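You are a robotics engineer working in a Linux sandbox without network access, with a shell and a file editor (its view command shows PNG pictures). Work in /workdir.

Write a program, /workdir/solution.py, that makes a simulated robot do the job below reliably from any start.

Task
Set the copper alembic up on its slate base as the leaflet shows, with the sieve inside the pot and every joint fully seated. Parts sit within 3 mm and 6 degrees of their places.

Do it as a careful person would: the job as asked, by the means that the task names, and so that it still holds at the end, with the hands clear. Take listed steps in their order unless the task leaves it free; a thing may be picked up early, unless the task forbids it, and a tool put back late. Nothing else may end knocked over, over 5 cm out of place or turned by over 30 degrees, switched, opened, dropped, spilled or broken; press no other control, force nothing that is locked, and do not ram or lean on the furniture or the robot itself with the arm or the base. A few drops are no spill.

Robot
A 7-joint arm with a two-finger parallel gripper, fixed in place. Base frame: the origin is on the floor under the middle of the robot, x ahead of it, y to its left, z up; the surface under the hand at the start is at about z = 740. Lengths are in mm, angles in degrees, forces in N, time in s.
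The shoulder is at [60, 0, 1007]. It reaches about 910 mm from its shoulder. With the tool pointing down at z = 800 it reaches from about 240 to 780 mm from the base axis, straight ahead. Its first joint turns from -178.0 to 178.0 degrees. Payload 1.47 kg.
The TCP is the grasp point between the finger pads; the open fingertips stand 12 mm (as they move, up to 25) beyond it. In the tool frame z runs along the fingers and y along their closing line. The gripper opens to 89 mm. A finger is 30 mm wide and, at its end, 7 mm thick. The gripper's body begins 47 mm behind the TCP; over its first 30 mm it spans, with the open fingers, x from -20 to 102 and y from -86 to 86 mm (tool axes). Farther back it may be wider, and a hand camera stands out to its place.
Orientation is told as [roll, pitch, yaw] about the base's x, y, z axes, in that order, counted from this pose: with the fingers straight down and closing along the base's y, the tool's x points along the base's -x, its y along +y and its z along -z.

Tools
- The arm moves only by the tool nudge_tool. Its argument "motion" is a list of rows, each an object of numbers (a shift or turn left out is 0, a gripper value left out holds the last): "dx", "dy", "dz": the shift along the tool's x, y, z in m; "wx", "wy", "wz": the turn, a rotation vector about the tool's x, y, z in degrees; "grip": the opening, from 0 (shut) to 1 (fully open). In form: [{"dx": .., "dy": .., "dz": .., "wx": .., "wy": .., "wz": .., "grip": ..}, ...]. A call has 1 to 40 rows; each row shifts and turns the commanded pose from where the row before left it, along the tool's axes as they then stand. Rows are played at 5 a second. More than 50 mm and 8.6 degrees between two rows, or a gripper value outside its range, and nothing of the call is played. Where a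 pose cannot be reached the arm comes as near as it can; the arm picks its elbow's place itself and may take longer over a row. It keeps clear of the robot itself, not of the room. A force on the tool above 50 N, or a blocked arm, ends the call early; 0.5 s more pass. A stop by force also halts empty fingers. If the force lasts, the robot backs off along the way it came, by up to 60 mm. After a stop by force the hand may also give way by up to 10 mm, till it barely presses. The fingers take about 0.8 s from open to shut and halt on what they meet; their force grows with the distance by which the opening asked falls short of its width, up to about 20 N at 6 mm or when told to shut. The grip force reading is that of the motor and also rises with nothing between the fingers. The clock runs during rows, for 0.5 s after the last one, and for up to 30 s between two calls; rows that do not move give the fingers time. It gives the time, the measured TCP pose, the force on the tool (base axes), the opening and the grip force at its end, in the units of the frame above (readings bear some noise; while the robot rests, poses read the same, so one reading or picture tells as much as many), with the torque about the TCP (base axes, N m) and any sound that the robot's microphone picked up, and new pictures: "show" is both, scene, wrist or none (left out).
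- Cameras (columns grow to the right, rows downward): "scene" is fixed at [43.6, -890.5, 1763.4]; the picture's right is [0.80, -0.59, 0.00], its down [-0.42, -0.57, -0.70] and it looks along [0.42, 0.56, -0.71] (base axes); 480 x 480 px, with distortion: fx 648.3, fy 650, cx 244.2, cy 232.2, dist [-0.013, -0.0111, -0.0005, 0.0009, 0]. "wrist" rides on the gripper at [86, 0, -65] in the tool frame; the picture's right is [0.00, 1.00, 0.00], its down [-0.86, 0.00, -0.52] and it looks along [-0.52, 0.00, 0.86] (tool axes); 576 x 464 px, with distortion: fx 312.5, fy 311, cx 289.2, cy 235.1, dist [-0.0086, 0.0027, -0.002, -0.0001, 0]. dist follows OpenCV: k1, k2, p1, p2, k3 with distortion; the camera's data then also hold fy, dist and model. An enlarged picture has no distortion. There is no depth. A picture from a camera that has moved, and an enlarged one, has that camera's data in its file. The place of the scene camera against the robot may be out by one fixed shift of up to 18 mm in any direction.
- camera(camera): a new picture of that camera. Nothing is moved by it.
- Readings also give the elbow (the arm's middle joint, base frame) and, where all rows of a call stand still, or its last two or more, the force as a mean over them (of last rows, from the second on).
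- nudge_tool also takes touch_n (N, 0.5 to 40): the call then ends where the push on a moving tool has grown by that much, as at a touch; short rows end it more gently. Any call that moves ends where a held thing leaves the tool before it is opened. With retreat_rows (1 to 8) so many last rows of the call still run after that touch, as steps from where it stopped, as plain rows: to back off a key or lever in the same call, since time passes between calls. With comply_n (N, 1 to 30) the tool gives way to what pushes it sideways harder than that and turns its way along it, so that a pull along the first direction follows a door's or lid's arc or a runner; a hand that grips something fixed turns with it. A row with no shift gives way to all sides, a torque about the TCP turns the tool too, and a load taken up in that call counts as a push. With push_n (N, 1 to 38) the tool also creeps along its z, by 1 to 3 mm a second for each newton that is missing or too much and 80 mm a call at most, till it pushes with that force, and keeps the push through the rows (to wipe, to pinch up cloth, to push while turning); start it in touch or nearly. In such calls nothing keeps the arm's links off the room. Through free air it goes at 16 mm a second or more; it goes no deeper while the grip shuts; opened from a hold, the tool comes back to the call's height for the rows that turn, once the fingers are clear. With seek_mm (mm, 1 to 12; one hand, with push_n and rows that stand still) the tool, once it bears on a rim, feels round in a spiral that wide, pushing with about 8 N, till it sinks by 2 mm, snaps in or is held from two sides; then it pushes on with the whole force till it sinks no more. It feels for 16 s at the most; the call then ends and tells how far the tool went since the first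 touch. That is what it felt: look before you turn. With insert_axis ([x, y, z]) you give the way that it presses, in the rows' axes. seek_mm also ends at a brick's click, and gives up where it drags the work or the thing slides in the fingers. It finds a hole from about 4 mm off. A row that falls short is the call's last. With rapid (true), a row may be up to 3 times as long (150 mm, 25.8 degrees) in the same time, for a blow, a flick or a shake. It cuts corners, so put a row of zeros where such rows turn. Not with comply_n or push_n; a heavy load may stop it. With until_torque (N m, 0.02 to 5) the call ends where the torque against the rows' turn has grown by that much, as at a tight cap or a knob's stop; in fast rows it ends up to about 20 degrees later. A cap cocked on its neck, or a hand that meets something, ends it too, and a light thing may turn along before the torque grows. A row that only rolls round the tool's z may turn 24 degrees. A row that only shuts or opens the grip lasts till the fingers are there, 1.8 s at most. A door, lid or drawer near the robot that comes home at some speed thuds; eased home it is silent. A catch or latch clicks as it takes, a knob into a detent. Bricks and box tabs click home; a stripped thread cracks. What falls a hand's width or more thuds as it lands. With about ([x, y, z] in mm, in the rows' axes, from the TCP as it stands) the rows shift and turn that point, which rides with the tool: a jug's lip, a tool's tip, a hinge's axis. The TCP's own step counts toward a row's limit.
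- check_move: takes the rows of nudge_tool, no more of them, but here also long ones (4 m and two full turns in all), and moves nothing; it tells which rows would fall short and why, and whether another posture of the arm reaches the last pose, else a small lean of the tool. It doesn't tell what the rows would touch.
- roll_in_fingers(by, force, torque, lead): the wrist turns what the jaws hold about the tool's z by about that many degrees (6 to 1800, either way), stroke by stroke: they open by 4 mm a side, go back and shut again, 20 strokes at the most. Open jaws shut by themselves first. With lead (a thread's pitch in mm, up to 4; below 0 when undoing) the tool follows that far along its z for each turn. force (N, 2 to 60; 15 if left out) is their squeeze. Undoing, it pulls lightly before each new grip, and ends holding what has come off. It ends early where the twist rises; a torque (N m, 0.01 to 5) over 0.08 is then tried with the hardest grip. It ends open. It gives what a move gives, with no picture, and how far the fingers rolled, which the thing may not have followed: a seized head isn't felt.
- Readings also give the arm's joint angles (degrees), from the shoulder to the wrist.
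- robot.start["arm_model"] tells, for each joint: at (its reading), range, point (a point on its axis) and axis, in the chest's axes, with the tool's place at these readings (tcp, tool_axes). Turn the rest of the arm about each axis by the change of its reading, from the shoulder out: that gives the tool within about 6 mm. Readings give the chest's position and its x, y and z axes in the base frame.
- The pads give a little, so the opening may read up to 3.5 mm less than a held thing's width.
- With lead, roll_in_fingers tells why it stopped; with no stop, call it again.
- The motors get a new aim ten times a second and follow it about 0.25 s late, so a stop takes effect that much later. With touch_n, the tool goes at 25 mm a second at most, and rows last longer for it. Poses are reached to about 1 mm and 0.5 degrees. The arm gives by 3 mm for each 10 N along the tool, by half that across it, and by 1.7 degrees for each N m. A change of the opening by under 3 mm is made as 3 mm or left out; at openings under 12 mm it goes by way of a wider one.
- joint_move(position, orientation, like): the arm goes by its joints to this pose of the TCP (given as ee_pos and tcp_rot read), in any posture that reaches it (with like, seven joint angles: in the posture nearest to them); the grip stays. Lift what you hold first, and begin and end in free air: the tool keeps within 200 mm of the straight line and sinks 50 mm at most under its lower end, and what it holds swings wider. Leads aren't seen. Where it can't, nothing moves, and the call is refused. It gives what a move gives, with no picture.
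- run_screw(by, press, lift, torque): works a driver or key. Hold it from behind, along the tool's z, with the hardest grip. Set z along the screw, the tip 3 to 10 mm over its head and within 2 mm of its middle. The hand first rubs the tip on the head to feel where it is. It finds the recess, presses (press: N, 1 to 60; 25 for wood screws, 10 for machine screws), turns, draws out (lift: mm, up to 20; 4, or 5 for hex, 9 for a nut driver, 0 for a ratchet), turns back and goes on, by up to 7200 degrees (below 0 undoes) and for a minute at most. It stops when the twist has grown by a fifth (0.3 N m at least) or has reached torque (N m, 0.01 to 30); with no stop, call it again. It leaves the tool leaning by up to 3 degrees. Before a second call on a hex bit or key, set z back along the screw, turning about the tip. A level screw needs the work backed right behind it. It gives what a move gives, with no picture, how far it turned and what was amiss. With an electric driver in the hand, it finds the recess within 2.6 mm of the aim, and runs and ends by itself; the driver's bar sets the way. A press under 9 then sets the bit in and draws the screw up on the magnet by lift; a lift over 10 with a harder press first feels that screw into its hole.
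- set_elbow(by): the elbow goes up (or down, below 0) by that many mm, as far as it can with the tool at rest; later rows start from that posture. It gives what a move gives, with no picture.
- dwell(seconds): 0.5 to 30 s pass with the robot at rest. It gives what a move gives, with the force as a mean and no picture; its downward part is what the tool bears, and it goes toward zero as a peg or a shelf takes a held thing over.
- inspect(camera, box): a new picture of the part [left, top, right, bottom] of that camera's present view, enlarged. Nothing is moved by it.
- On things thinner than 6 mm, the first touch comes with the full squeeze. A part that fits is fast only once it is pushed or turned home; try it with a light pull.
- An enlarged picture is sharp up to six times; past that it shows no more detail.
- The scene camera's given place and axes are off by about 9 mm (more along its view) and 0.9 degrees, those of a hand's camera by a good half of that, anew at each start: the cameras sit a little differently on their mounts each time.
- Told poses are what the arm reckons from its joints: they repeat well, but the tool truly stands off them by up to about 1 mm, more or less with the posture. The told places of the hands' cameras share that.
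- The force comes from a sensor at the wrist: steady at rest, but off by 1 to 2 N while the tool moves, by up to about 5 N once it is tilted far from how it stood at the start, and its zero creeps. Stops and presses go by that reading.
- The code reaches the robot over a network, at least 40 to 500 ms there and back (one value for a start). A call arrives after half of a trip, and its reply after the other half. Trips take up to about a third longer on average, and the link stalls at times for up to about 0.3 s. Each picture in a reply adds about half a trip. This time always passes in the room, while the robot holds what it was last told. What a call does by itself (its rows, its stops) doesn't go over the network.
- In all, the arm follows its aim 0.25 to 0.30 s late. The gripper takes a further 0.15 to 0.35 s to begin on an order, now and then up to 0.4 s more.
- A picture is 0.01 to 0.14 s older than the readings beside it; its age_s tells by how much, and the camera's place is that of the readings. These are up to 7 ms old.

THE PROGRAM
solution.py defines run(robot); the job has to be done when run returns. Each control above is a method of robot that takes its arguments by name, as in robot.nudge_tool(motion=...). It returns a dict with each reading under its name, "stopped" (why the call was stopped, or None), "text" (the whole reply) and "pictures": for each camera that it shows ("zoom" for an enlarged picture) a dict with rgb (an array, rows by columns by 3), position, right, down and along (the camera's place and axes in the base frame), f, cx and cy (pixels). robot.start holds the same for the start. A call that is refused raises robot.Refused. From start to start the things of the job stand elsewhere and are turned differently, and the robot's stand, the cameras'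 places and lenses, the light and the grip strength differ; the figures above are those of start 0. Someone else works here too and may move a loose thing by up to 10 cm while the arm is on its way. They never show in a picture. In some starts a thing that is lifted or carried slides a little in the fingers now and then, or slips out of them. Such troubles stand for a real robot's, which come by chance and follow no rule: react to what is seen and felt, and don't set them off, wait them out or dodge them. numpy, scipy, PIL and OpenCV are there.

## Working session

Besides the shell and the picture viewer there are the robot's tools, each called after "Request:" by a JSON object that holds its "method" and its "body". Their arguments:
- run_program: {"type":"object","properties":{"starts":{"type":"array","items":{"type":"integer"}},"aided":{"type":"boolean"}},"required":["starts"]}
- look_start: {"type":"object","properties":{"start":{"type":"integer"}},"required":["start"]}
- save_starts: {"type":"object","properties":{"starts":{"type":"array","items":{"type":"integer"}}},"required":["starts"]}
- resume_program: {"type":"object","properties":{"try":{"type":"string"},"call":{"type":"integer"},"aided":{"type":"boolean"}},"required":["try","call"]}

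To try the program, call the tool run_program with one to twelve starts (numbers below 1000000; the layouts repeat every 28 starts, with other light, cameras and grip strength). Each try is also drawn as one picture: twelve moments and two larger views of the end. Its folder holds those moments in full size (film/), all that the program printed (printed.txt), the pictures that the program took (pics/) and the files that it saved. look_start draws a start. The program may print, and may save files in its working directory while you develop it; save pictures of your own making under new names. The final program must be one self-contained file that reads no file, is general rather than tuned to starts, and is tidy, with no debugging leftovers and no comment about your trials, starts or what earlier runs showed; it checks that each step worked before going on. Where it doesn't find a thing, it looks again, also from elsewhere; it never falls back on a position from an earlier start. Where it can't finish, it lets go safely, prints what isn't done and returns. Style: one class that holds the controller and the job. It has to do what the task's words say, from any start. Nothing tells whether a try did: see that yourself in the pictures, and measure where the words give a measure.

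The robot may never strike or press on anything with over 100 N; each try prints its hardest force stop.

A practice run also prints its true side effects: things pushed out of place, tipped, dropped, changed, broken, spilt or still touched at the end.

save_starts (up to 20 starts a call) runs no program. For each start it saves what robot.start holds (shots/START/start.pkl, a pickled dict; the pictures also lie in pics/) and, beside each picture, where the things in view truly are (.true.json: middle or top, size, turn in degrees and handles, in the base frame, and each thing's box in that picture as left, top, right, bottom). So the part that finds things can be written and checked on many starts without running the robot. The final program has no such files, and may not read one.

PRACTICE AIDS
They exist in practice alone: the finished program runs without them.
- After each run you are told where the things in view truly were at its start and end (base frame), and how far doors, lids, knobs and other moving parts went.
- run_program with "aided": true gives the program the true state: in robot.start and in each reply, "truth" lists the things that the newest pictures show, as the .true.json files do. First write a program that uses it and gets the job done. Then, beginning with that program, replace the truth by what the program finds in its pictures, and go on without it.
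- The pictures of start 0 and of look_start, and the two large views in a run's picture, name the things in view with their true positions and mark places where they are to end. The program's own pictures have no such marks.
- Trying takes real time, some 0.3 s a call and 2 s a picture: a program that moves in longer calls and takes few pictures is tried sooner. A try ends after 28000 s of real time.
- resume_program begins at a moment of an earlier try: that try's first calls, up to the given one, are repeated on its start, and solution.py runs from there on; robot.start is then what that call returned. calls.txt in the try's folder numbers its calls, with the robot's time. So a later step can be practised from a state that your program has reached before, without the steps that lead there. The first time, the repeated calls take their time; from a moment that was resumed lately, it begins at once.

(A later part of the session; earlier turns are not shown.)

```bash
cd /workdir && sed -n 420,860p core.py
```

```text
def hand_boxes(opening):
    """The hand in the tool frame: the two fingers first, then knuckles, body and camera."""
    opening = min(opening, FULL_OPENING)
    tip, half = fingertip(opening), opening / 2
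    links = [(half, half + 8, tip - 14, tip), (half, half + 15, tip - 42, tip - 14),
             (half - 2, half + 28, tip - 62, tip - 42), (half - 2, max(half + 42, 62), -82, tip - 60)]
    fingers = [(-15, 15, *sorted((side * a, side * b)), c, d) for a, b, c, d in links for side in (1, -1)]
    return fingers + [(-24, 24, -56, 56, -80, -47), (-38, 38, -56, 56, -150, -80), (68, 104, -18, 18, -90, -47),
                      (30, 80, -8, 8, -130, -75), (-64, -30, -20, 20, -125, -75)]


@functools.cache
def fingertips(width):
    """The corners of the fingers' ends, shut on that width and opened from it."""
    return np.vstack([lattice(box, 1e3) for box in hand_boxes(width + GAPE)[:2] + hand_boxes(width)[:2]])


# ---------------------------------------------------------------- pictures

def camera_frame(picture):
    pose = frame(picture["position"])
    axes = np.array([picture["right"], picture["down"], picture["along"]]).T
    pose[:3, :3] = Rotation.from_matrix(axes).as_matrix()
    return pose


def lens_of(picture):
    return Record(focal=picture["f"], centre=np.array([picture["cx"], picture["cy"]]),
                  size=np.array(picture["rgb"].shape[1::-1]))


def pixels(view, local):
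    return view.centre + view.focal * local[..., :2] / np.maximum(local[..., 2:], 1.0)


def read_at(image, where):
    """The image's values at these pixels, zero outside."""
    column, row = np.round(np.moveaxis(where, -1, 0)).astype(int)
    inside = (column >= 0) & (row >= 0) & (column < image.shape[1]) & (row < image.shape[0])
    return image[row * inside, column * inside] * inside


def colour_steps(view, where, normals, offsets, directions):
    """How much the colour changes in the directions, at these offsets along each normal."""
    def sample(shift):
        spots = where[:, None] + normals[:, None] * offsets[:, None] + shift * directions[:, None]
        return cv2.remap(view.image, spots.astype(np.float32), None, cv2.INTER_LINEAR,
                         borderMode=cv2.BORDER_REPLICATE)
    return norm(sample(0.75) - sample(-0.75), axis=2)


def commonest_colour(views):
    return np.median(np.vstack([view.image[view.clear > 0][::20] for view in views]), axis=0)


def edge_match(view, where, normals, tolerance):
    """For each spot, how well a sharp edge runs just through it and just across its normal (0 to 1)."""
    offsets = np.linspace(-3, 3, 19) * tolerance
    across = colour_steps(view, where, normals, offsets, normals)
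    along = colour_steps(view, where, normals, offsets[6:13], normals[:, ::-1] * (1, -1))
    near = across[:, 6:13]
    aligned = (near ** 2 / (near ** 2 + 12 * along ** 2 + 0.06 ** 2)).max(1)
    return aligned * (near.max(1) / (across.max(1) + 1e-6)) ** 5


def ramp(value, low, high):
    return np.clip((value - low) / (high - low), 0, 1)


def colour_maps(view, table_colour):
    """How much (0 to 255) each pixel looks like each material, judged against the colour of the table."""
    tint = view.image - table_colour
    light, warm, yellow = tint.mean(2), tint[..., 0] - tint[..., 1], tint[..., 1] - tint[..., 2]
    grey = ramp(np.hypot(warm, yellow), 0.25, 0.12)
    table = grey * ramp(light, -0.5, -0.35) * ramp(light, 0.28, 0.18)
    specks = cv2.morphologyEx(light, cv2.MORPH_BLACKHAT, np.ones((7, 7), np.uint8))
    edge = ramp(norm(cv2.morphologyEx(view.image, cv2.MORPH_GRADIENT, np.ones((3, 3), np.uint8)), axis=2), 0.08, 0.3)
    maps = {"copper": ramp(warm, 0.12, 0.28) * ramp(warm - 0.6 * yellow, -0.05, 0.08),
            "brass": ramp(yellow, 0.15, 0.35) * ramp(0.6 * yellow - warm, -0.05, 0.08),
            "wood": ramp(yellow, 0.1, 0.2) * ramp(warm, 0.04, 0.12), "amber": ramp(yellow - warm, 0.03, 0.15),
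            "red": ramp(warm - yellow, 0.15, 0.35), "blue": ramp(-yellow, 0.06, 0.2),
            "dark": grey * ramp(light, -0.25, -0.5), "white": grey * ramp(light, 0.1, 0.3),
            "pale": grey * ramp(light, -0.6, -0.35), "other": 1 - table,
            "dotted": grey * ramp(cv2.blur(specks, (7, 7)), 0.01, 0.05),
            "edge": edge, "smooth": 1 - edge, "anything": 1}
    return {material: np.uint8(255 * shown * view.clear) for material, shown in maps.items()}


# ---------------------------------------------------------------- the job

class AlembicBuilder:
    """Moves the arm, finds the parts and puts the still together."""

    def __init__(self, robot):
        self.robot = robot
        self.held = self.held_width = self.in_hand = self.seen_in_hand = None
        start = robot.start
        self.note(start)
        self.aim = self.tool
        arm, chest = start["arm_model"], frame(start["chest position"])
        chest[:3, :3] = np.array(start["chest axes"]).T
        self.pivots = mapped(chest, arm["point"])
        self.axles = unit(np.array(arm["axis"]) @ chest[:3, :3].T)
        self.zero_angles, self.zero_tool = np.array(arm["at"]), self.tool
        self.limits = np.array(arm["range"]) + [12, -12]
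        self.limits[3] = 28, 165
        self.lens = lens_of(start["pictures"]["wrist"])
        self.mount = inv(self.tool) @ camera_frame(start["pictures"]["wrist"])
        self.skew = np.eye(4)
        self.table = TABLE_HEIGHT
        self.table_colour = None
        self.places, self.last_seen, self.given_up = {}, {}, collections.defaultdict(list)
        self.surveys = 0
        self.clutter = np.zeros((1, 3))
        self.done = []
        self.unrest, self.gape = 0.0, GAPE
        self.random = np.random.default_rng(0)

    # ------------------------------------------------------------ arm model

    def forward(self, angles):
        """Tool poses, joint points and joint axes for rows of joint angles."""
        link = np.tile(np.eye(4), (len(angles), 1, 1))
        points, axes = [], []
        for pivot, axle, change in zip(self.pivots, self.axles, (angles - self.zero_angles).T):
            points.append(link[:, :3, :3] @ pivot + link[:, :3, 3])
            axes.append(link[:, :3, :3] @ axle)
            joint = np.tile(np.eye(4), (len(angles), 1, 1))
            joint[:, :3, :3] = Rotation.from_rotvec(np.outer(change, axle), degrees=True).as_matrix()
            joint[:, :3, 3] = pivot - joint[:, :3, :3] @ pivot
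            link = link @ joint
        return link @ self.zero_tool, np.stack(points, 1), np.stack(axes, 1)

    def postures(self, goals, near=None):
        """Joint angles for tool poses, elbow up or near the given ones, and which poses they reach."""
        goals = np.array(goals)
        if near is None:
            angles = np.tile([0.0, 20, 0, 100, 0, 50, 0], (len(goals), 1))
            angles[:, 0] = bearing(goals[:, :3, 3] - 150 * goals[:, :3, 2] - self.pivots[0])
            angles[:, 6] = (angles[:, 0] - bearing(goals[:, :3, 1]) + 90) % 360 - 180
        else:
            angles = np.broadcast_to(near, (len(goals), 7))
        low, high = self.limits.T
        for step in range(32):
            angles = np.clip(angles, low, high)
            tool, points, axes = self.forward(angles)
            miss = np.c_[(goals - tool)[:, :3, 3] / 5, turn_of(goals @ inv(tool))]
            jacobian = np.concatenate([np.radians(np.cross(axes, tool[:, None, :3, 3] - points)) / 5, axes], 2)
            pull = -0.4 * angles * [0, 0, 1, 0, 0.3, 0, 0] * (near is None and step < 22)
            free = np.ones_like(angles)
            for _ in range(2):
                part = jacobian * free[..., None]
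                rest = miss - np.einsum("nj,njk->nk", pull, part)
                push = np.linalg.solve(part.transpose(0, 2, 1) @ part + 1e-3 * np.eye(6), rest[..., None])
                change = pull * free + (part @ push)[..., 0]
                free = free * ~(((angles <= low) & (change < 0)) | ((angles >= high) & (change > 0)))
            angles = angles + change / np.maximum(1, np.abs(change).max(1, keepdims=True) / 25)
        apart = norm(points[:, 5, :2] - self.pivots[0, :2], axis=1)
        aside = np.abs(angles[:, 1] * np.sin(np.radians(angles[:, 2])))
        elbow_up = (points[:, 3, 2] > self.pivots[0, 2] + 40) & (aside < 47)
        return angles, (norm(miss, axis=1) < 0.15) & (apart > 190) & elbow_up

    def obstacles(self, but=(), below=(), spot=UP):
        """Points on all things but the named ones; the bearers `below` don't count close to the spot."""
        clouds = {name: skin_of(name, pose) for name, pose in self.places.items() if name not in but}
        return np.vstack([cloud[norm(cloud - spot, axis=1) > 60] if name in below else cloud
                          for name, cloud in clouds.items()] + [self.clutter])

    def clearances(self, angles, opening, cloud, laden=False):
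        """For each posture, the room round the hand, the arm and, if laden, the part in the hand."""
        boxes = hand_boxes(opening)
        corners = np.vstack([lattice(box, 1e3) for box in boxes[2:]])
        gains = np.r_[2.5, 2.5, 1.5, 1.5, np.ones(len(boxes) - 4)]
        room, tree = [], laden and cKDTree(cloud)
        for tool, point, axis in zip(*self.forward(angles)):
            local = mapped(inv(tool), cloud)
            local = local[norm(local, axis=1) < 260]
            gaps = [box_distance(local, box).min(initial=200) * gain for box, gain in zip(boxes, gains)]
            gaps.append(2 * (mapped(tool, corners)[:, 2].min() - self.table))
            if laden:
                load = skin_of(self.held, tool @ self.in_hand)
                gaps += [tree.query(load, distance_upper_bound=80)[0].min(), load[:, 2].min() - self.table]
            flange, wrist = mapped(tool, [(0, 0, -150), (0, 0, -250)])
            bulge = point[5] - 70 * axis[5]
            for a, b, radius in ((flange, wrist, 42), (wrist, point[5], 45), (point[5] + 20 * axis[5], bulge, 45),
                                 (bulge, (point[5] + point[3]) / 2 - 40 * axis[5], 48), (point[5], point[3], 55)):
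                share = np.clip((cloud - a) @ (b - a) / ((b - a) @ (b - a)), 0, 1)
                apart = norm(cloud - a - share[:, None] * (b - a), axis=1).min()
                gaps.append(min(apart, a[2] - self.table, b[2] - self.table) - radius)
            room.append(min(gaps))
        return np.array(room)

    def choose(self, options, opening, cloud, laden=False, wanted=30):
        """The best of the options (cost, tool poses, tag) by its cost, reach and room, or None.

        After failed tries the costs are shaken, so that the same way isn't chosen again and again.
        """
        if not options:
            return None
        cost = np.array([option[0] for option in options]) + self.unrest * self.random.random(len(options))
        stages, able = [], True
        for poses in zip(*(option[1] for option in options)):
            angles, reached = self.postures(poses, stages[-1] if stages else None)
            stages.append(angles)
            able = able & reached
        stages = np.stack(stages, 1)
        cost += (np.abs(stages[:, 0] - self.angles) @ [0, 0, 0, 0, 0, 0, 0.02]
                 + (np.abs(stages) @ [0, 0, 0.1, 0, 0.04, 0, 0]).max(1)
                 + (np.maximum(np.abs(stages[..., 6]) - 135, 0) * 0.2
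                    + np.maximum(45 - stages[..., 3], 0) * 0.6
                    + np.maximum(15 - np.abs(stages[..., 5]), 0) * 0.4).max(1))
        best = None
        for index in np.argsort(cost):
            if able[index] and (best is None or cost[index] < best.cost):
                room = self.clearances(stages[index], opening, cloud, laden).min()
                total = cost[index] + 0.08 * max(wanted - room, 0) ** 2
                if room > 2 and (best is None or total < best.cost):
                    best = Record(cost=total, poses=options[index][1], tag=options[index][2],
                                  angles=stages[index], room=room)
        return best

    # ------------------------------------------------------------ moving

    def note(self, reply):
        self.tool = frame(reply["ee_pos"]) @ frame(
            turn=Rotation.from_euler("xyz", reply["tcp_rot"], degrees=True).as_rotvec(degrees=True)) @ TOOL_DOWN
        self.angles, self.force = np.array(reply["joint angles"]), np.array(reply["force"])
        self.opening, self.stopped = reply["grip_width"], reply["stopped"]
        if self.held and self.opening < 2.5:
            self.last_seen[self.held], self.held = self.tool[:3, 3], None

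    def play(self, poses, lag=5.0, **options):
        """Takes the tool through the poses, a row each. False if that ended early."""
        for first in range(0, len(poses), 40):
            rows = []
            for pose in poses[first:first + 40]:
                step = inv(self.aim) @ pose
                rows.append(dict(zip(("dx", "dy", "dz", "wx", "wy", "wz"),
                                     np.r_[step[:3, 3] / 1000, turn_of(step)].tolist())))
                self.aim = pose
            self.note(self.robot.nudge_tool(motion=rows, **options))
            miss = inv(self.aim) @ self.tool
            if self.stopped or norm(miss[:3, 3]) > lag or norm(turn_of(miss)) > 0.4 * lag:
                self.aim = self.tool
                self.feel_load()
                return False
        return True

    def feel_load(self):
        """Gives fingers that are closing further the time to show whether they still hold their part."""
        if self.held and (self.opening < self.held_width - 3.5 or "left the tool" in (self.stopped or "")):
            stopped = self.stopped
            self.note(self.robot.dwell(seconds=1.5))
            self.stopped = stopped

    def slide(self, goal, pace=15.0, **options):
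        """A straight move at that many mm a row."""
        step = inv(self.aim) @ goal
        count = int(max(norm(step[:3, 3]) / pace, norm(turn_of(step)) / 4) + 1)
        shares = np.arange(1, count + 1) / count
        if "touch_n" not in options:
            shares = np.r_[shares[0] / 3, shares[:-1], 1 - 0.3 / count, 1, 1]
        return self.play([self.aim @ frame(step[:3, 3] * s, turn_of(step) * s) for s in shares], **options)

    def settle(self, goal):
        """Corrects the aim until the tool reads the goal."""
        for _ in range(3):
            miss = inv(self.tool) @ goal
            if norm(miss[:3, 3]) < 0.7 and norm(turn_of(miss)) < 0.4:
                return
            self.play([self.aim @ frame(0.7 * miss[:3, 3], 0.7 * turn_of(miss))] * 2)
            self.aim = goal

    def grip(self, opening):
        self.note(self.robot.nudge_tool(motion=[{"grip": float(np.clip(opening / FULL_OPENING, 0, 1))}]))
        self.note(self.robot.dwell(seconds=0.5))

    def overhead(self, angles, level):
        """The posture near the given one that has the tool raised to the level, drawn in if need be; or None."""
        tool = self.forward([angles])[0][0]
        if tool[2, 3] > level - 1:
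            return angles
        inward = unit((self.pivots[0] - tool[:3, 3]) * [1, 1, 0])
        lifted = [raised(frame(inward * pull) @ tool, level - tool[2, 3]) for pull in (0, 30, 60, 100, 150, -50)]
        found, reached = self.postures(lifted, angles)
        return found[reached][0] if reached.any() else None

    def room_along(self, corners):
        """The least room on the way from posture to posture."""
        path = np.vstack([np.linspace(a, b, int(np.abs(b - a)[:6].max() / 2.5 + abs(b - a)[6] / 15) + 2)
                          for a, b in zip(corners, corners[1:])])
        return self.clearances(path, self.opening, self.obstacles(), self.held is not None).min()

    def route(self, target):
        """Postures from here to the target, straight if there is room, else over the things; and that room."""
        ends = np.array([self.angles, target])
        needed = min(30, 0.8 * min(self.room_along([end, end]) for end in ends))
        lowest, best = self.forward(ends)[0][:, 2, 3].min(), (ends, -np.inf)
        for rise in (0, 50, 100, 150, 200, 260, 320):
            tops = [self.overhead(end, lowest + rise) for end in ends]
            corners = [ends[0], *(top for top, end in zip(tops, ends) if top is not None and any(top != end)), ends[1]]
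            best = max(best, (corners, self.room_along(corners)), key=lambda way: way[1])
            if best[1] >= needed:
                break
        return best

    def follow(self, first, last):
        """Takes the tool the way that it goes if the joints go straight from the first posture to the last."""
        probe = self.forward(np.linspace(first, last, 21))[0]
        steps = inv(probe[:-1]) @ probe[1:]
        count = int(max(norm(steps[:, :3, 3], axis=1).max() / 1.4, norm(turn_of(steps), axis=1).max() / 0.26)) + 3
        shares = np.cumsum(np.minimum(np.minimum(np.arange(count), np.arange(count)[::-1]) + 1, 3))
        return self.play(self.forward(first + (shares / shares[-1])[:, None] * (last - first))[0], lag=12)

    def travel(self, goal, target):
        """Brings the tool to the goal and the arm into the target posture, clear of everything."""
        corners, room = self.route(target)
        if room < 1:
            return False
        arrived = all(self.follow(a, b) for a, b in zip(corners, corners[1:]))
        if not self.stopped and (not arrived or np.abs(self.angles - target).max() > 15):
            usable = arrived and self.room_along([self.angles] * 2) >= min(room, 10)
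            arrived = self.change_posture(goal, target, min(room, 10)) or usable
        return arrived and not self.stopped and self.slide(goal)

    def change_posture(self, goal, target, room):
        """Goes to the goal by the joints. A great change throws the hand about, so it is made high up."""
        if np.abs(self.angles - target)[[1, 3, 4, 5]].max() < 45 and self.room_along([self.angles, target]) > room / 2:
            return self.swing(goal, target)
        top = self.overhead(target, self.table + SWING_HEIGHT)
        if top is None or self.room_along([top, target]) < room / 2:
            return False
        self.slide(raised(self.aim, max(self.table + SWING_HEIGHT - self.aim[2, 3], 0)))
        high = not self.stopped and self.tool[2, 3] > self.table + 0.8 * SWING_HEIGHT
        return high and self.swing(self.forward([top])[0][0], top) and self.follow(top, target)

    def swing(self, goal, target):
        """A move by the joints into the posture nearest to the target."""
        orientation = Rotation.from_matrix((goal @ TOOL_DOWN)[:3, :3]).as_euler("xyz", degrees=True)
        try:
            self.note(self.robot.joint_move(position=goal[:3, 3].tolist(), orientation=orientation.tolist(),
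                                            like=target.tolist()))
        except self.robot.Refused:
            return False
        self.aim = self.tool if self.stopped else goal
        return not self.stopped

    def withdraw(self):
        """Raises the hand by touch till it has room, and opens it."""
        for _ in range(3):
            self.slide(raised(self.aim, np.clip(self.table + SWING_HEIGHT - self.aim[2, 3], 0, 80)), pace=6, touch_n=8)
            if self.room_along([self.angles] * 2) > 15:
                break
        self.grip(FULL_OPENING)

    # ------------------------------------------------------------ seeing

    def view_from(self, tool, lens):
        """What a camera with this lens would have in sight: where the fingers and their load hide things."""
        view = Record(told=tool @ self.mount, focal=lens.focal, centre=lens.centre,
                      clear=np.pad(np.ones(lens.size[::-1] - 8, np.float32), 4),
                      load=self.held and (self.held, tool @ self.in_hand))
        for box in hand_boxes(self.opening)[:6]:
            corners = pixels(view, mapped(inv(self.mount @ self.skew), lattice(box, 1e3)))
            cv2.fillConvexPoly(view.clear, cv2.convexHull(corners.astype(np.int32)), 0)
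        return view

    def snap(self, points=None, margin=8.0):
        """A picture by the hand camera, enlarged round the points if some are given."""
        low, high = np.zeros(2), self.lens.size
        if points is not None:
            local = mapped(inv(self.tool @ self.mount @ self.skew), points)
            spots = pixels(self.lens, local)
            half = np.ptp(spots, axis=0) / 2 + margin * self.lens.focal / local[:, 2].mean()
            half = self.lens.size / 2 * np.clip((2 * half / self.lens.size).max(), 0.2, 1)
            middle = np.clip((spots.min(0) + spots.max(0)) / 2, half, self.lens.size - half)
            low, high = middle - half, middle + half
        box = [int(round(value)) for value in (*low, *high)]
        picture = self.robot.inspect(camera="wrist", box=box)["pictures"]["zoom"]
        view = self.view_from(self.tool, lens_of(picture))
        view.told = camera_frame(picture)
        view.image = cv2.GaussianBlur(np.log(picture["rgb"].astype(np.float32) + 25), (0, 0), 1.0)
        return view

    def go_to_best(self, options, wanted=30):
        """Takes the tool to the best of the (cost, pose) options."""
        plan = self.choose([(cost, [pose], None) for cost, pose in options], self.opening, self.obstacles(),
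                           self.held is not None, wanted)
        return plan is not None and self.travel(plan.poses[0], plan.angles[0])

    def aimed(self, point, distance, turn):
        """The tool pose, turned so from pointing down, that has the point in front of the camera."""
        sight = mapped(self.mount @ self.skew, (0, -0.1 * distance, distance))
        return frame(point) @ turn @ TOOL_DOWN @ frame(-sight)

    def look_down(self, point, distance):
        """A whole picture of the point from as nearly straight above as the arm allows."""
        options = [(0.5 * abs(pitch - 26) + 0.2 * more, self.aimed(point, distance + more, spin(yaw) @ tilt(pitch)))
                   for yaw, pitch, more in itertools.product(range(0, 360, 20), (-15, 0, 13, 26, 40, 55), (0, 90))]
        return [self.snap()] if self.go_to_best(options, wanted=45) else []

    def look_from_sides(self, points):
        """Two pictures enlarged round the points, from opposite sides."""
        middle, views = (points.min(0) + points.max(0)) / 2, []
        for side in (90, 270):
            options = [(0.3 * abs(more) + 0.4 * pitch + 0.1 * distance,
                        self.aimed(middle, distance, spin(bearing(middle) + side + more) @ tilt(pitch)))
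                       for more, pitch, distance in itertools.product(range(-75, 76, 25), (-5, 10, 26), (260, 360))]
            if self.go_to_best(options, wanted=45):
                views.append(self.snap(points, 12))
        return views

    def look_closely(self, name, spot, tool):
        """Takes the tool, turned as given, to where the camera looks down on a spot of a thing unhindered."""
        back = unit(-(tool @ self.mount)[:3, 2] * (1, 1, 0))
        camera = (tool @ self.mount @ self.skew)[:3, 3]
        sights = []
        for behind, aside, above in itertools.product((-10, 25, 60, 120), (0, -30, 30, -65, 65), (130, 170, 220)):
            shift = behind * back + aside * np.cross(UP, back) + above * UP
            pose = frame(spot + shift - camera) @ tool
            shown = self.edges_in(name, self.places[name], self.view_from(pose, self.lens))[0]
            sights.append(((norm(shown - spot, axis=1) < 45).sum(), 0.2 * np.hypot(behind, aside) + 0.1 * above, pose))
        most = max(count for count, _, _ in sights) + 1
        return self.go_to_best([(cost - 60 * count / most, pose) for count, cost, pose in sights if count > 0.4 * most])

    def edges_in(self, name, pose, view):
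        """The edges of a thing that show in a view: places, pixels, normals and the image's pull on them."""
        camera = view.told @ self.skew
        points, tangents = outline(MODELS[name], mapped(inv(pose), camera[:3, 3]))
        points, tangents = mapped(pose, points), tangents @ pose[:3, :3].T
        keep = read_at(view.clear, pixels(view, mapped(inv(camera), points))) > 0
        near = [(other, place) for other, place in self.places.items() if norm((place - pose)[:3, 3]) < 200]
        for other, place in near + [view.load] * bool(view.load):
            if other not in (name, "leaflet"):
                back = inv(place)
                keep[keep] = ~hidden(MODELS[other], mapped(back, points[keep]), mapped(back, camera[:3, 3]))
        points, tangents = points[keep], tangents[keep]
        local = mapped(inv(camera), points)
        where = pixels(view, local)
```

```bash
cd /workdir && sed -n 860,1270p core.py
```

```text
        where = pixels(view, local)
        along = unit(pixels(view, mapped(inv(camera), points + 0.1 * tangents)) - where)
        normals = np.c_[along[:, 1], -along[:, 0]]
        slope = np.c_[normals, -(normals * local[:, :2]).sum(1) / local[:, 2]] * view.focal / local[:, 2:]
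        return points, where, normals, slope @ camera[:3, :3].T

    def fit(self, name, pose, views, slack, about=None, reach=4.0, mount_slack=(0,) * 6):
        """Moves a pose till the thing's edges lie on the pictures' edges; gives it and how well they do.

        slack tells how far the pose may be out, as shifts and turns in the frame `about`; mount_slack
        tells the same of the camera's mount, which is then corrected too.
        """
        about = frame(pose[:3, 3]) if about is None else about
        spread = np.r_[slack, mount_slack].astype(float)
        free, total = spread > 0, np.zeros(12)
        offsets = np.linspace(-2, 2, 41)
        for level in (1, 0.5, 0.25, 0.12, 0, 0):
            rows, strength = [], []
            for view in views:
                points, where, normals, slope = self.edges_in(name, pose, view)
                if len(points) < 10:
                    continue
                width = max(level * reach * norm(slope, axis=1).mean(), 2.0)
                blocks = []
                for sign, hinge in ((1, about), (-1, view.told @ self.skew)):
                    pull = sign * slope @ hinge[:3, :3] / width
                    blocks += [pull, np.radians(np.cross(mapped(inv(hinge), points), pull))]
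                rows.append(np.hstack(blocks)[:, free])
                fine = int(width / 8) + 1
                power = colour_steps(view, where, normals, np.linspace(-2, 2, 40 * fine + 1) * width, normals) ** 2
                strength.append(ndimage.maximum_filter1d(power / (power + 0.15 ** 2), fine, axis=1)[:, ::fine])
            if not rows:
                return pose, 0.0
            rows, strength = np.vstack(rows), np.vstack(strength)
            prior, drift = np.diag(spread[free] ** -2.0), total[free]
            scatter = np.linalg.cholesky(inv(rows.T @ rows / len(rows) * 2 * free.sum() + prior))
            guesses = self.random.normal(size=(1500 if level else 1, free.sum())) @ scatter.T
            guesses[0] = 0
            some = np.arange(0, len(rows), len(rows) // 1200 + 1)
            cells = np.clip(guesses @ rows[some].T * 10 + 20.5, 0, 40).astype(int)
            merit = ndimage.gaussian_filter1d(strength, 1.0, axis=1)[some, cells].mean(1)
            change = guesses[np.argmax(merit - 0.004 * (((guesses + drift) / spread[free]) ** 2).sum(1))]
            for _ in range(12):
                off = (offsets - (rows @ change)[:, None]) / (0.25 if level else 0.5)
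                share = strength ** 2 * np.exp(-0.5 * off ** 2)
                mass = share.sum(1) + 1e-9
                weighted = rows.T * (mass / (mass + 1.0)) * 0.5
                change = np.linalg.solve(weighted @ rows + prior, weighted @ (share @ offsets / mass) - prior @ drift)
            step = np.zeros(12)
            step[free] = change
            total += step
            move = about @ frame(step[:3], step[3:6]) @ inv(about)
            pose, about, self.skew = move @ pose, move @ about, self.skew @ frame(step[6:9], step[9:])
        return pose, self.support(name, pose, views)

    def support(self, name, pose, views):
        """The share of a thing's edges that the views bear out; it is low if they do so in one direction only."""
        matches, slopes = [np.zeros(10)], [circle(0.6, 0)]
        for view in views:
            _, where, normals, slope = self.edges_in(name, pose, view)
            if len(where):
                matches.append(edge_match(view, where, normals, max(0.55, 0.3 * norm(slope, axis=1).mean())))
                slopes.append(unit(slope))
        matches, weights = np.concatenate(matches), (np.vstack(slopes) @ circle(1, 0, 24).T) ** 2
        return min(matches.mean(), 1.5 * (matches @ weights / weights.sum(0)).min())

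    # ------------------------------------------------------------ finding

    def floor(self, points):
        """The height of the table under the points, or of what stands flat on it there."""
        heights = np.full(points.shape[:-1], self.table)
        for name, height in (("slate", 14), ("rest", 30)):
            if name in self.places:
                local = mapped(inv(self.places[name]), points)
                heights[box_distance(local[..., :2], MODELS[name].bounds[:4]) < 0] += height
        return heights

    def ground(self, origin, area):
        """A grid of points on the floor of the area (x0, x1, y0, y1)."""
        grid = np.meshgrid(np.arange(*area[:2], CELL), np.arange(*area[2:], CELL), 0)
        points = mapped(origin, np.concatenate(grid, -1))
        points[..., 2] = self.floor(points)
        return points

    def colour_layers(self, views, ground):
        """Gives layer(level): for each material, how well (0 to 255) the views agree on it so many cells up."""
        maps = [colour_maps(view, self.table_colour) for view in views]

        @functools.cache
        def layer(level):
            sums = collections.defaultdict(lambda: np.zeros(ground.shape[:2], np.float32))
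            for view, shown in zip(views, maps):
                where = pixels(view, mapped(inv(view.told @ self.skew), ground + UP * CELL * level))
                where = cv2.convertMaps(np.float32(where), None, cv2.CV_16SC2)
                for material, image in shown.items():
                    sums[material] += cv2.remap(image, *where, cv2.INTER_LINEAR)
            return {material: np.uint8(255 * total / (sums["anything"] + 128)) for material, total in sums.items()}
        return layer

    def resting(self, name, layer, ground, origin):
        """The poses on the ground at which a thing's colours show, each with its score."""
        model, peaks = MODELS[name], []
        for pose in (spin(yaw) @ pose for pose in attitudes(name) for yaw in headings(name, pose)):
            score, colours = 1.0, model.colours if lean(pose) < 20 else getattr(model, "fallen", model.colours)
            for material, points in colours:
                cells = np.round(mapped(pose, points) / CELL).astype(int)
                shifted = [np.roll(layer(z)[material], (-y, -x), (0, 1)) for x, y, z in cells]
                score *= np.mean(shifted, axis=0, dtype=np.float32) / 255
            score = cv2.GaussianBlur(score ** (1 / len(colours)), (0, 0), 0.6)
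            for y, x in np.argwhere((score > 0.3) & (score == cv2.dilate(score, np.ones((9, 9))))):
                peaks.append((score[y, x] * likelihood(name, pose), ground[y, x], pose))
        peaks.sort(key=lambda peak: -peak[0])
        return [(score, frame(spot - origin[:3, 3]) @ origin @ pose) for score, spot, pose in peaks[:3000]]

    def tumbled(self, name, layer, ground, origin):
        """The poses of any attitude at which a part's colours show: random ones, bettered step by step."""
        model = PARTS[name]
        corner = frame((ground[0, 0] - origin[:3, 3]) * (1, 1, 0)) @ origin
        floor = ground[..., 2] - corner[2, 3]
        space = ground[:, :, None] + UP * CELL * np.arange(40)[:, None]
        volumes = [np.stack([layer(level)[material] for level in range(40)], -1) for material, _ in model.colours]
        filled = np.argwhere(volumes[0] > 150)
        known = cKDTree(self.obstacles(but=["slate", "rest"])).query(space[tuple(filled.T)])[0] < 14
        volumes[0][tuple(filled[known].T)] = 0
        seeds = mapped(inv(corner), space[tuple(filled[~known].T)])
        if not len(seeds):
            return []

        def scores(turns, places):
            total = 0
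            for volume, (_, points) in zip(volumes, model.colours):
                spots = (points - model.middle) @ turns.as_matrix().transpose(0, 2, 1) + places[:, None]
                x, y = (np.clip(np.round(spots[..., k] / CELL), 0, floor.shape[1 - k] - 1).astype(int) for k in (0, 1))
                level = np.round((spots[..., 2] - floor[y, x]) / CELL).astype(int)
                total += (volume[y, x, level % 40] * (level % 40 == level)).sum(1)
            return total / 255 / sum(len(points) for _, points in model.colours)

        turns = Rotation.random(60000, self.random)
        places = self.random.choice(seeds, 60000) - turns.apply(
            self.random.choice(model.colours[0][1], 60000) - model.middle)
        keep = np.argsort(-scores(turns, places))[:500]
        for stride in np.geomspace(10, 1, 16):
            parents = np.repeat(keep, 30)
            steps = self.random.normal(0, stride, (len(parents), 6)) * self.random.random((len(parents), 1))
            steps[::30] = 0
            turns = turns[parents] * Rotation.from_rotvec(steps[:, 3:] * (4, 1.5, 1.5), degrees=True)
            places = places[parents] + steps[:, :3]
            merit = scores(turns, places)
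            keep = merit.reshape(-1, 30).argmax(1) + np.arange(0, len(parents), 30)
        return [(merit[k], corner @ frame(places[k], turns[k].as_rotvec(degrees=True)) @ frame(-model.middle))
                for k in keep[np.argsort(-merit[keep])] if merit[k] > 0.4]

    def candidates(self, name, layer, ground, origin):
        """Queues of (score, pose) at which a thing may be; those to be tried first come first."""
        found = (self.tumbled if name == "neck" else self.resting)(name, layer, ground, origin)
        if name in IN_REST and "rest" in self.places and not (name == "neck" and name in self.last_seen):
            found.insert(0, (0.6, self.places["rest"] @ IN_REST[name]))
        if name in self.last_seen and set(bearers(name)) <= {"slate", *self.done}:
            found.insert(0, (0.6, self.home(name).poses[0]))
        queues = [[(score, pose) for score, pose in found if (lean(pose) < 20) == upright] for upright in (True, False)]
        if name == "coil" and name in self.last_seen:
            queues.append(self.tumbled(name, layer, ground, origin))
        return queues

    def near_seat(self, name, pose):
        return name in PARTS and norm(mapped(self.places["slate"], PARTS[name].seat) - pose[:3, 3]) < 15

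    def taken(self, name, pose):
        """Whether something known stands where this pose puts the thing."""
        if name == "rest" or self.near_seat(name, pose):
            return False
        model = MODELS[name]
        for other, place in self.places.items():
            middle, known = middle_of(name, inv(place) @ pose), MODELS[other]
            if other == "leaflet":
                if (box_distance(skin_of(name, inv(place) @ pose), known.bounds) < 0).mean() > 0.5:
                    return True
            elif other not in ("slate", "rest"):
                near = 0.4 * (np.ptp(model.skin, axis=0).min() + np.ptp(known.skin, axis=0).min())
                if norm(middle - known.middle) < near or norm(known.skin - middle, axis=1).min() < 6:
                    return True
        return False

    def showing(self, name, pose, views):
        """The views that have a good part of a thing in sight."""
        points = skin_of(name, pose)
        return [view for view in views if read_at(view.clear, pixels(
            view, mapped(inv(view.told @ self.skew), points))).mean() > (0.15 if name == "leaflet" else 0.6)]

    def verify(self, name, pose, views):
        """Fits a rough pose to the views; gives the fitted pose and its support."""
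        roll = 60 if name == "coil" else 4 * (name in ANGULAR)
        slack = (4, 4, 4, 6, 6, roll) if 0.1 < lean(pose) < 179.9 else (4, 4, 8 * (name == "slate"), 0, 0, roll)
        views, about = self.showing(name, pose, views), pose @ frame(MODELS[name].middle)
        starts = [pose @ spin(turn) for turn in ((0, 90, 180, 270) if name == "coil" else (0,))]
        return max((self.fit(name, start, views, slack, about, 7) for start in starts), key=lambda found: found[1])

    def examine(self, name, pose, views):
        """Fits a pose to enlarged views, letting the part be tilted or propped up if that fits clearly better."""
        pose, support = self.verify(name, pose, views)
        for slack in (4, 10):
            roll = slack * (name in ("coil", "neck"))
            other, gain = self.fit(name, pose, views, (3, 3, slack / 2, slack, slack, roll),
                                   pose @ frame(MODELS[name].middle), slack)
            if gain > support + 0.08 and self.sunk(name, other) < 3:
                pose, support = other, gain
        return raised(pose, self.sunk(name, pose)), support

    def sunk(self, name, pose):
        """How far a pose puts a thing into the table."""
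        return max(self.table - skin_of(name, pose)[:, 2].min(), 0)

    def propped(self, name, spot, views):
        """The pose of any attitude near the spot that enlarged views bear out best, and its support."""
        middle, found = frame(PARTS[name].middle), []
        for slant in range(0, 181, 30):
            for yaw in np.linspace(0, 360, int(11 * np.sin(np.radians(slant))) + 1, endpoint=False):
                about = frame(spot) @ spin(yaw) @ tilt(slant)
                found.append(self.fit(name, about @ inv(middle), views, (5, 5, 5, 12, 12, 0), about, 10))
        found.sort(key=lambda fitted: -fitted[1])
        return max((self.examine(name, pose, views) for pose, _ in found[:5]), key=lambda fitted: fitted[1])

    def try_out(self, name, queue, trials, views):
        """Fits the next candidates of a queue for as long as one of them might beat the thing's best trial."""
        own = [trial for trial in trials if trial.name == name]
        while (queue and sum(trial.queue is queue for trial in own) < 8
               and all(trial.merit < 0.62 * queue[0][0] for trial in own)):
            colour, rough = queue.pop(0)
            if not any(alike(name, rough, trial.rough) for trial in own) and not self.taken(name, rough):
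                pose, support = self.verify(name, rough, views)
                doubtful = name in self.last_seen or colour * support < 0.24 and name not in LARGE
                own.append(Record(name=name, queue=queue, rough=rough, pose=pose, colour=colour,
                                  merit=colour * support, doubtful=doubtful))
                trials.append(own[-1])

    def settle_doubt(self, best, trials, candidates):
        """Judges everything that might lie at the spot of a trial by a close look; poses given up count for less."""
        spot = middle_of(best.name, best.pose)
        near = [trial for trial in trials if norm(middle_of(trial.name, trial.pose) - spot) < 30]
        for colour, rough in candidates:
            if len(near) < 12 and norm(middle_of(best.name, rough) - spot) < 20 and not any(
                    trial.name == best.name and alike(best.name, rough, trial.rough) for trial in near):
                near.append(Record(name=best.name, queue=None, rough=rough, pose=rough, colour=colour))
                trials.append(near[-1])
        views = self.look_from_sides(skin_of(best.name, best.pose))
        for trial in near:
            trial.pose, support = self.examine(trial.name, trial.pose, views)
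            trust = 0.85 ** sum(alike(trial.name, trial.pose, pose) for pose in self.given_up[trial.name])
            trial.merit, trial.doubtful = trust * trial.colour ** 0.5 * support * (support > SEEN), False
        if best.name in self.last_seen and best.name != "neck" and max(trial.merit for trial in near) < 0.33:
            pose, support = self.propped(best.name, spot, views)
            if support > 0.56:
                best.pose, best.merit = pose, best.colour ** 0.5 * support

    def search(self, names, views, origin, area=WORK_AREA):
        """Looks for the things in the views and notes where they are, the surest first."""
        if not views:
            return
        ground = self.ground(origin, area)
        layer = self.colour_layers(views, ground)
        waiting = {name: self.candidates(name, layer, ground, origin) for name in names}
        candidates = {name: sorted(itertools.chain(*queues), key=lambda found: -found[0])
                      for name, queues in waiting.items()}
        trials = []
        while waiting:
            trials = [trial for trial in trials if trial.name in waiting and not self.taken(trial.name, trial.pose)]
            for name, queues in waiting.items():
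                for queue in queues:
                    self.try_out(name, queue, trials, views)
            best = max(trials, key=lambda trial: trial.merit, default=None)
            if best is None or best.merit < 0.1:
                return
            if best.doubtful:
                self.settle_doubt(best, trials, candidates[best.name])
            else:
                self.places[best.name] = best.pose
                del waiting[best.name]

    def find_clutter(self, views):
        """Notes whatever else stands up from the table."""
        ground = self.ground(self.places["slate"], (WORK_AREA[0], 340, -170, 300))
        layer = self.colour_layers(views, ground)
        known = np.vstack([skin_of(name, pose) for name, pose in self.places.items()])
        unknown = cKDTree(known[:, :2]).query(ground[..., :2])[0] > 16
        cloud = [np.zeros((1, 3))]
        for level in range(7, 40, 4):
            filled = np.uint8((layer(level)["pale"] < 30) & (layer(level)["other"] > 165) & unknown)
            unknown = cv2.dilate(cv2.erode(filled, np.ones((3, 3))), np.ones((5, 5))) > 0
            cloud.append(ground[::2, ::2][unknown[::2, ::2]] + UP * CELL * (level + 2))
        self.clutter = np.vstack(cloud)

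    def find_slate(self):
        """Turns the elbow up and looks over the table from high above until the slate shows."""
        goal = frame((400, 100, self.tool[2, 3] + 80)) @ spin(195) @ TOOL_DOWN
        self.swing(goal, self.postures([goal])[0][0])
        for azimuth in (15, -25, 55, -5, 35, -50, 80):
            spot = mapped(spin(azimuth), (560, 0, self.table))
            views = self.look_down(spot, 450)
            if views:
                self.table_colour = commonest_colour(views)
                self.search(["slate"], views, frame(spot), (-330, 330, -420, 420))
                if "slate" in self.places and self.calibrate():
                    return True
                self.places.pop("slate", None)
        return False

    def calibrate(self):
        """Measures the slate and the camera's mount together, from pictures taken all round."""
        slate, self.skew = self.places["slate"], np.eye(4)
        away = bearing(slate[:3, 3])
        views = []
        for yaw, pitch, roll, distance in ((180, 26, 0, 300), (180, 0, 0, 230), (240, 10, 25, 260), (290, 0, 0, 240),
                                           (180, 50, 0, 260), (120, 10, -25, 260), (70, 0, 0, 240)):
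            turns = [(abs(more), spin(away + yaw + more) @ tilt(pitch, roll)) for more in (0, -20, 20, -40, 40)]
            if self.go_to_best([(cost, self.aimed(slate[:3, 3] + 14 * UP, distance, turn)) for cost, turn in turns]):
                views.append(self.snap(skin_of("slate", slate), 25))
        views += self.look_over([(-190, 0), (190, 0)], 370)
        sightings = [(view, *self.fit("slate", slate, [view], (12, 12, 10, 0, 0, 2), reach=20)) for view in views]
        good = [(view, pose) for view, pose, support in sightings if support > SEEN]
        if len(good) < 4:
            return False
        terms = np.vstack([np.c_[np.eye(3), -view.told[:3, :3]] for view, _ in good])
        answer = np.linalg.lstsq(terms, np.ravel([pose[:3, 3] for _, pose in good]), rcond=None)[0]
        slate, self.skew = good[0][1], frame(answer[3:])
        slate[:3, 3] = answer[:3]
        level = abs(slate[2, 3] - TABLE_HEIGHT) < 5
        if level:
            slate[2, 3] = TABLE_HEIGHT
        for reach in (6, 3, 1.5):
            slate, support = self.fit("slate", slate, views, (3, 3, 0 if level else 3, 0, 0, 1), reach=reach,
                                      mount_slack=(3, 3, 3, 0.7, 0.7, 0.7))
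        self.places["slate"], self.table = slate, slate[2, 3]
        return support > SEEN

    def look_over(self, spots, distance):
        """Whole pictures from above these spots of the slate's frame, each survey shifting them a little."""
        shift = np.array([[0, 0], [-60, 25], [45, -30]])[self.surveys % 3]
        spots = mapped(self.places["slate"], np.c_[spots + shift, np.zeros(len(spots))])
        return [view for spot in spots for view in self.look_down(spot, distance)]

    def missing(self, models):
        return [name for name in models if name not in self.places and name != self.held]

    def survey(self):
        """Looks over the whole work area, first from high up, and finds whatever is missing."""
        views = self.look_over([(-400, 0), (-170, 70), (60, 70), (280, 0)], 430)
        if not views:
            return
        self.table_colour = commonest_colour(views)
        self.search(self.missing(["rest", "leaflet"]), views, self.places["slate"])
        views += self.look_over([(x, -110) for x in (310, 130, -50, -230, -410)], 310)
        if "leaflet" in self.places:
            views += self.look_over([(x, 110) for x in (-410, -230, -50, 130, 310)], 310)
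        self.review(views)
        self.search(self.missing(MODELS), views, self.places["slate"])
        self.find_clutter(views)
        self.surveys += 1

    def review(self, views):
        """Forgets the loose parts that the views don't show where they were, and names them."""
        gone = []
        for name in [name for name in PARTS if name in self.places and name not in self.done]:
            shown = self.showing(name, self.places[name], views)
            if shown and self.fit(name, self.places[name], shown, (2, 2, 0, 0, 0, 0))[1] < 0.22:
                self.forget(name)
                gone.append(name)
        return gone

    def sharpen(self, name, spot=None, slack=3.0):
        """Measures where a thing stands from a picture enlarged round it, or round a spot of it."""
        pose = self.places[name]
        points = skin_of(name, pose)
        if name in FIXTURES:
            points = points[norm(points - spot, axis=1) < 45]
        view = self.snap(points, 6 + slack)
        turn = slack if name == "neck" or 20 < lean(pose) < 160 else 0
        about = frame(middle_of(name, pose))
        seen, support = self.fit(name, pose, [view], (slack, slack, 0, 0, 0, turn), about, 1.5 * slack)
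        if support < (0.22 if norm((seen - pose)[:3, 3]) < 2.5 else SEEN):
            return False
        self.places[name] = seen
        return True

    def is_home(self, name):
        """Whether two close looks show a part upright on its seat; None if the arm can't get to look."""
        seat = self.places[name]
        views = self.look_from_sides(skin_of(name, seat))
        if not views:
            return None
        pose, support = self.examine(name, seat, views)
        return support > 0.25 and norm(middle_of(name, pose) - middle_of(name, seat)) < 4 and lean(pose) < 6

    def check_towers(self):
        """Sees that each tower's top is in place; where it isn't, counts it as undone and looks at the next."""
        for side in (HEAT, COOL):
            for name in [name for name in reversed(self.done) if PARTS[name].seat[0] in (side, 0)]:
                if self.is_home(name) in (True, None):
                    break
                self.done.remove(name)
                self.forget(name)

    def forget(self, name):
        self.given_up[name].append(self.places[name])
        self.last_seen[name] = middle_of(name, self.places.pop(name))

    def look_again(self):
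        """Looks for the parts that aren't where they were: round about, then everywhere."""
        for name in self.missing(self.last_seen):
            if name not in self.places:
                x, y, _ = mapped(inv(self.places["slate"]), self.last_seen[name])
                views = self.look_over(np.array([(70, -50), (70, 40), (-70, 40), (-70, -50)]) + (x, y), 310)
```

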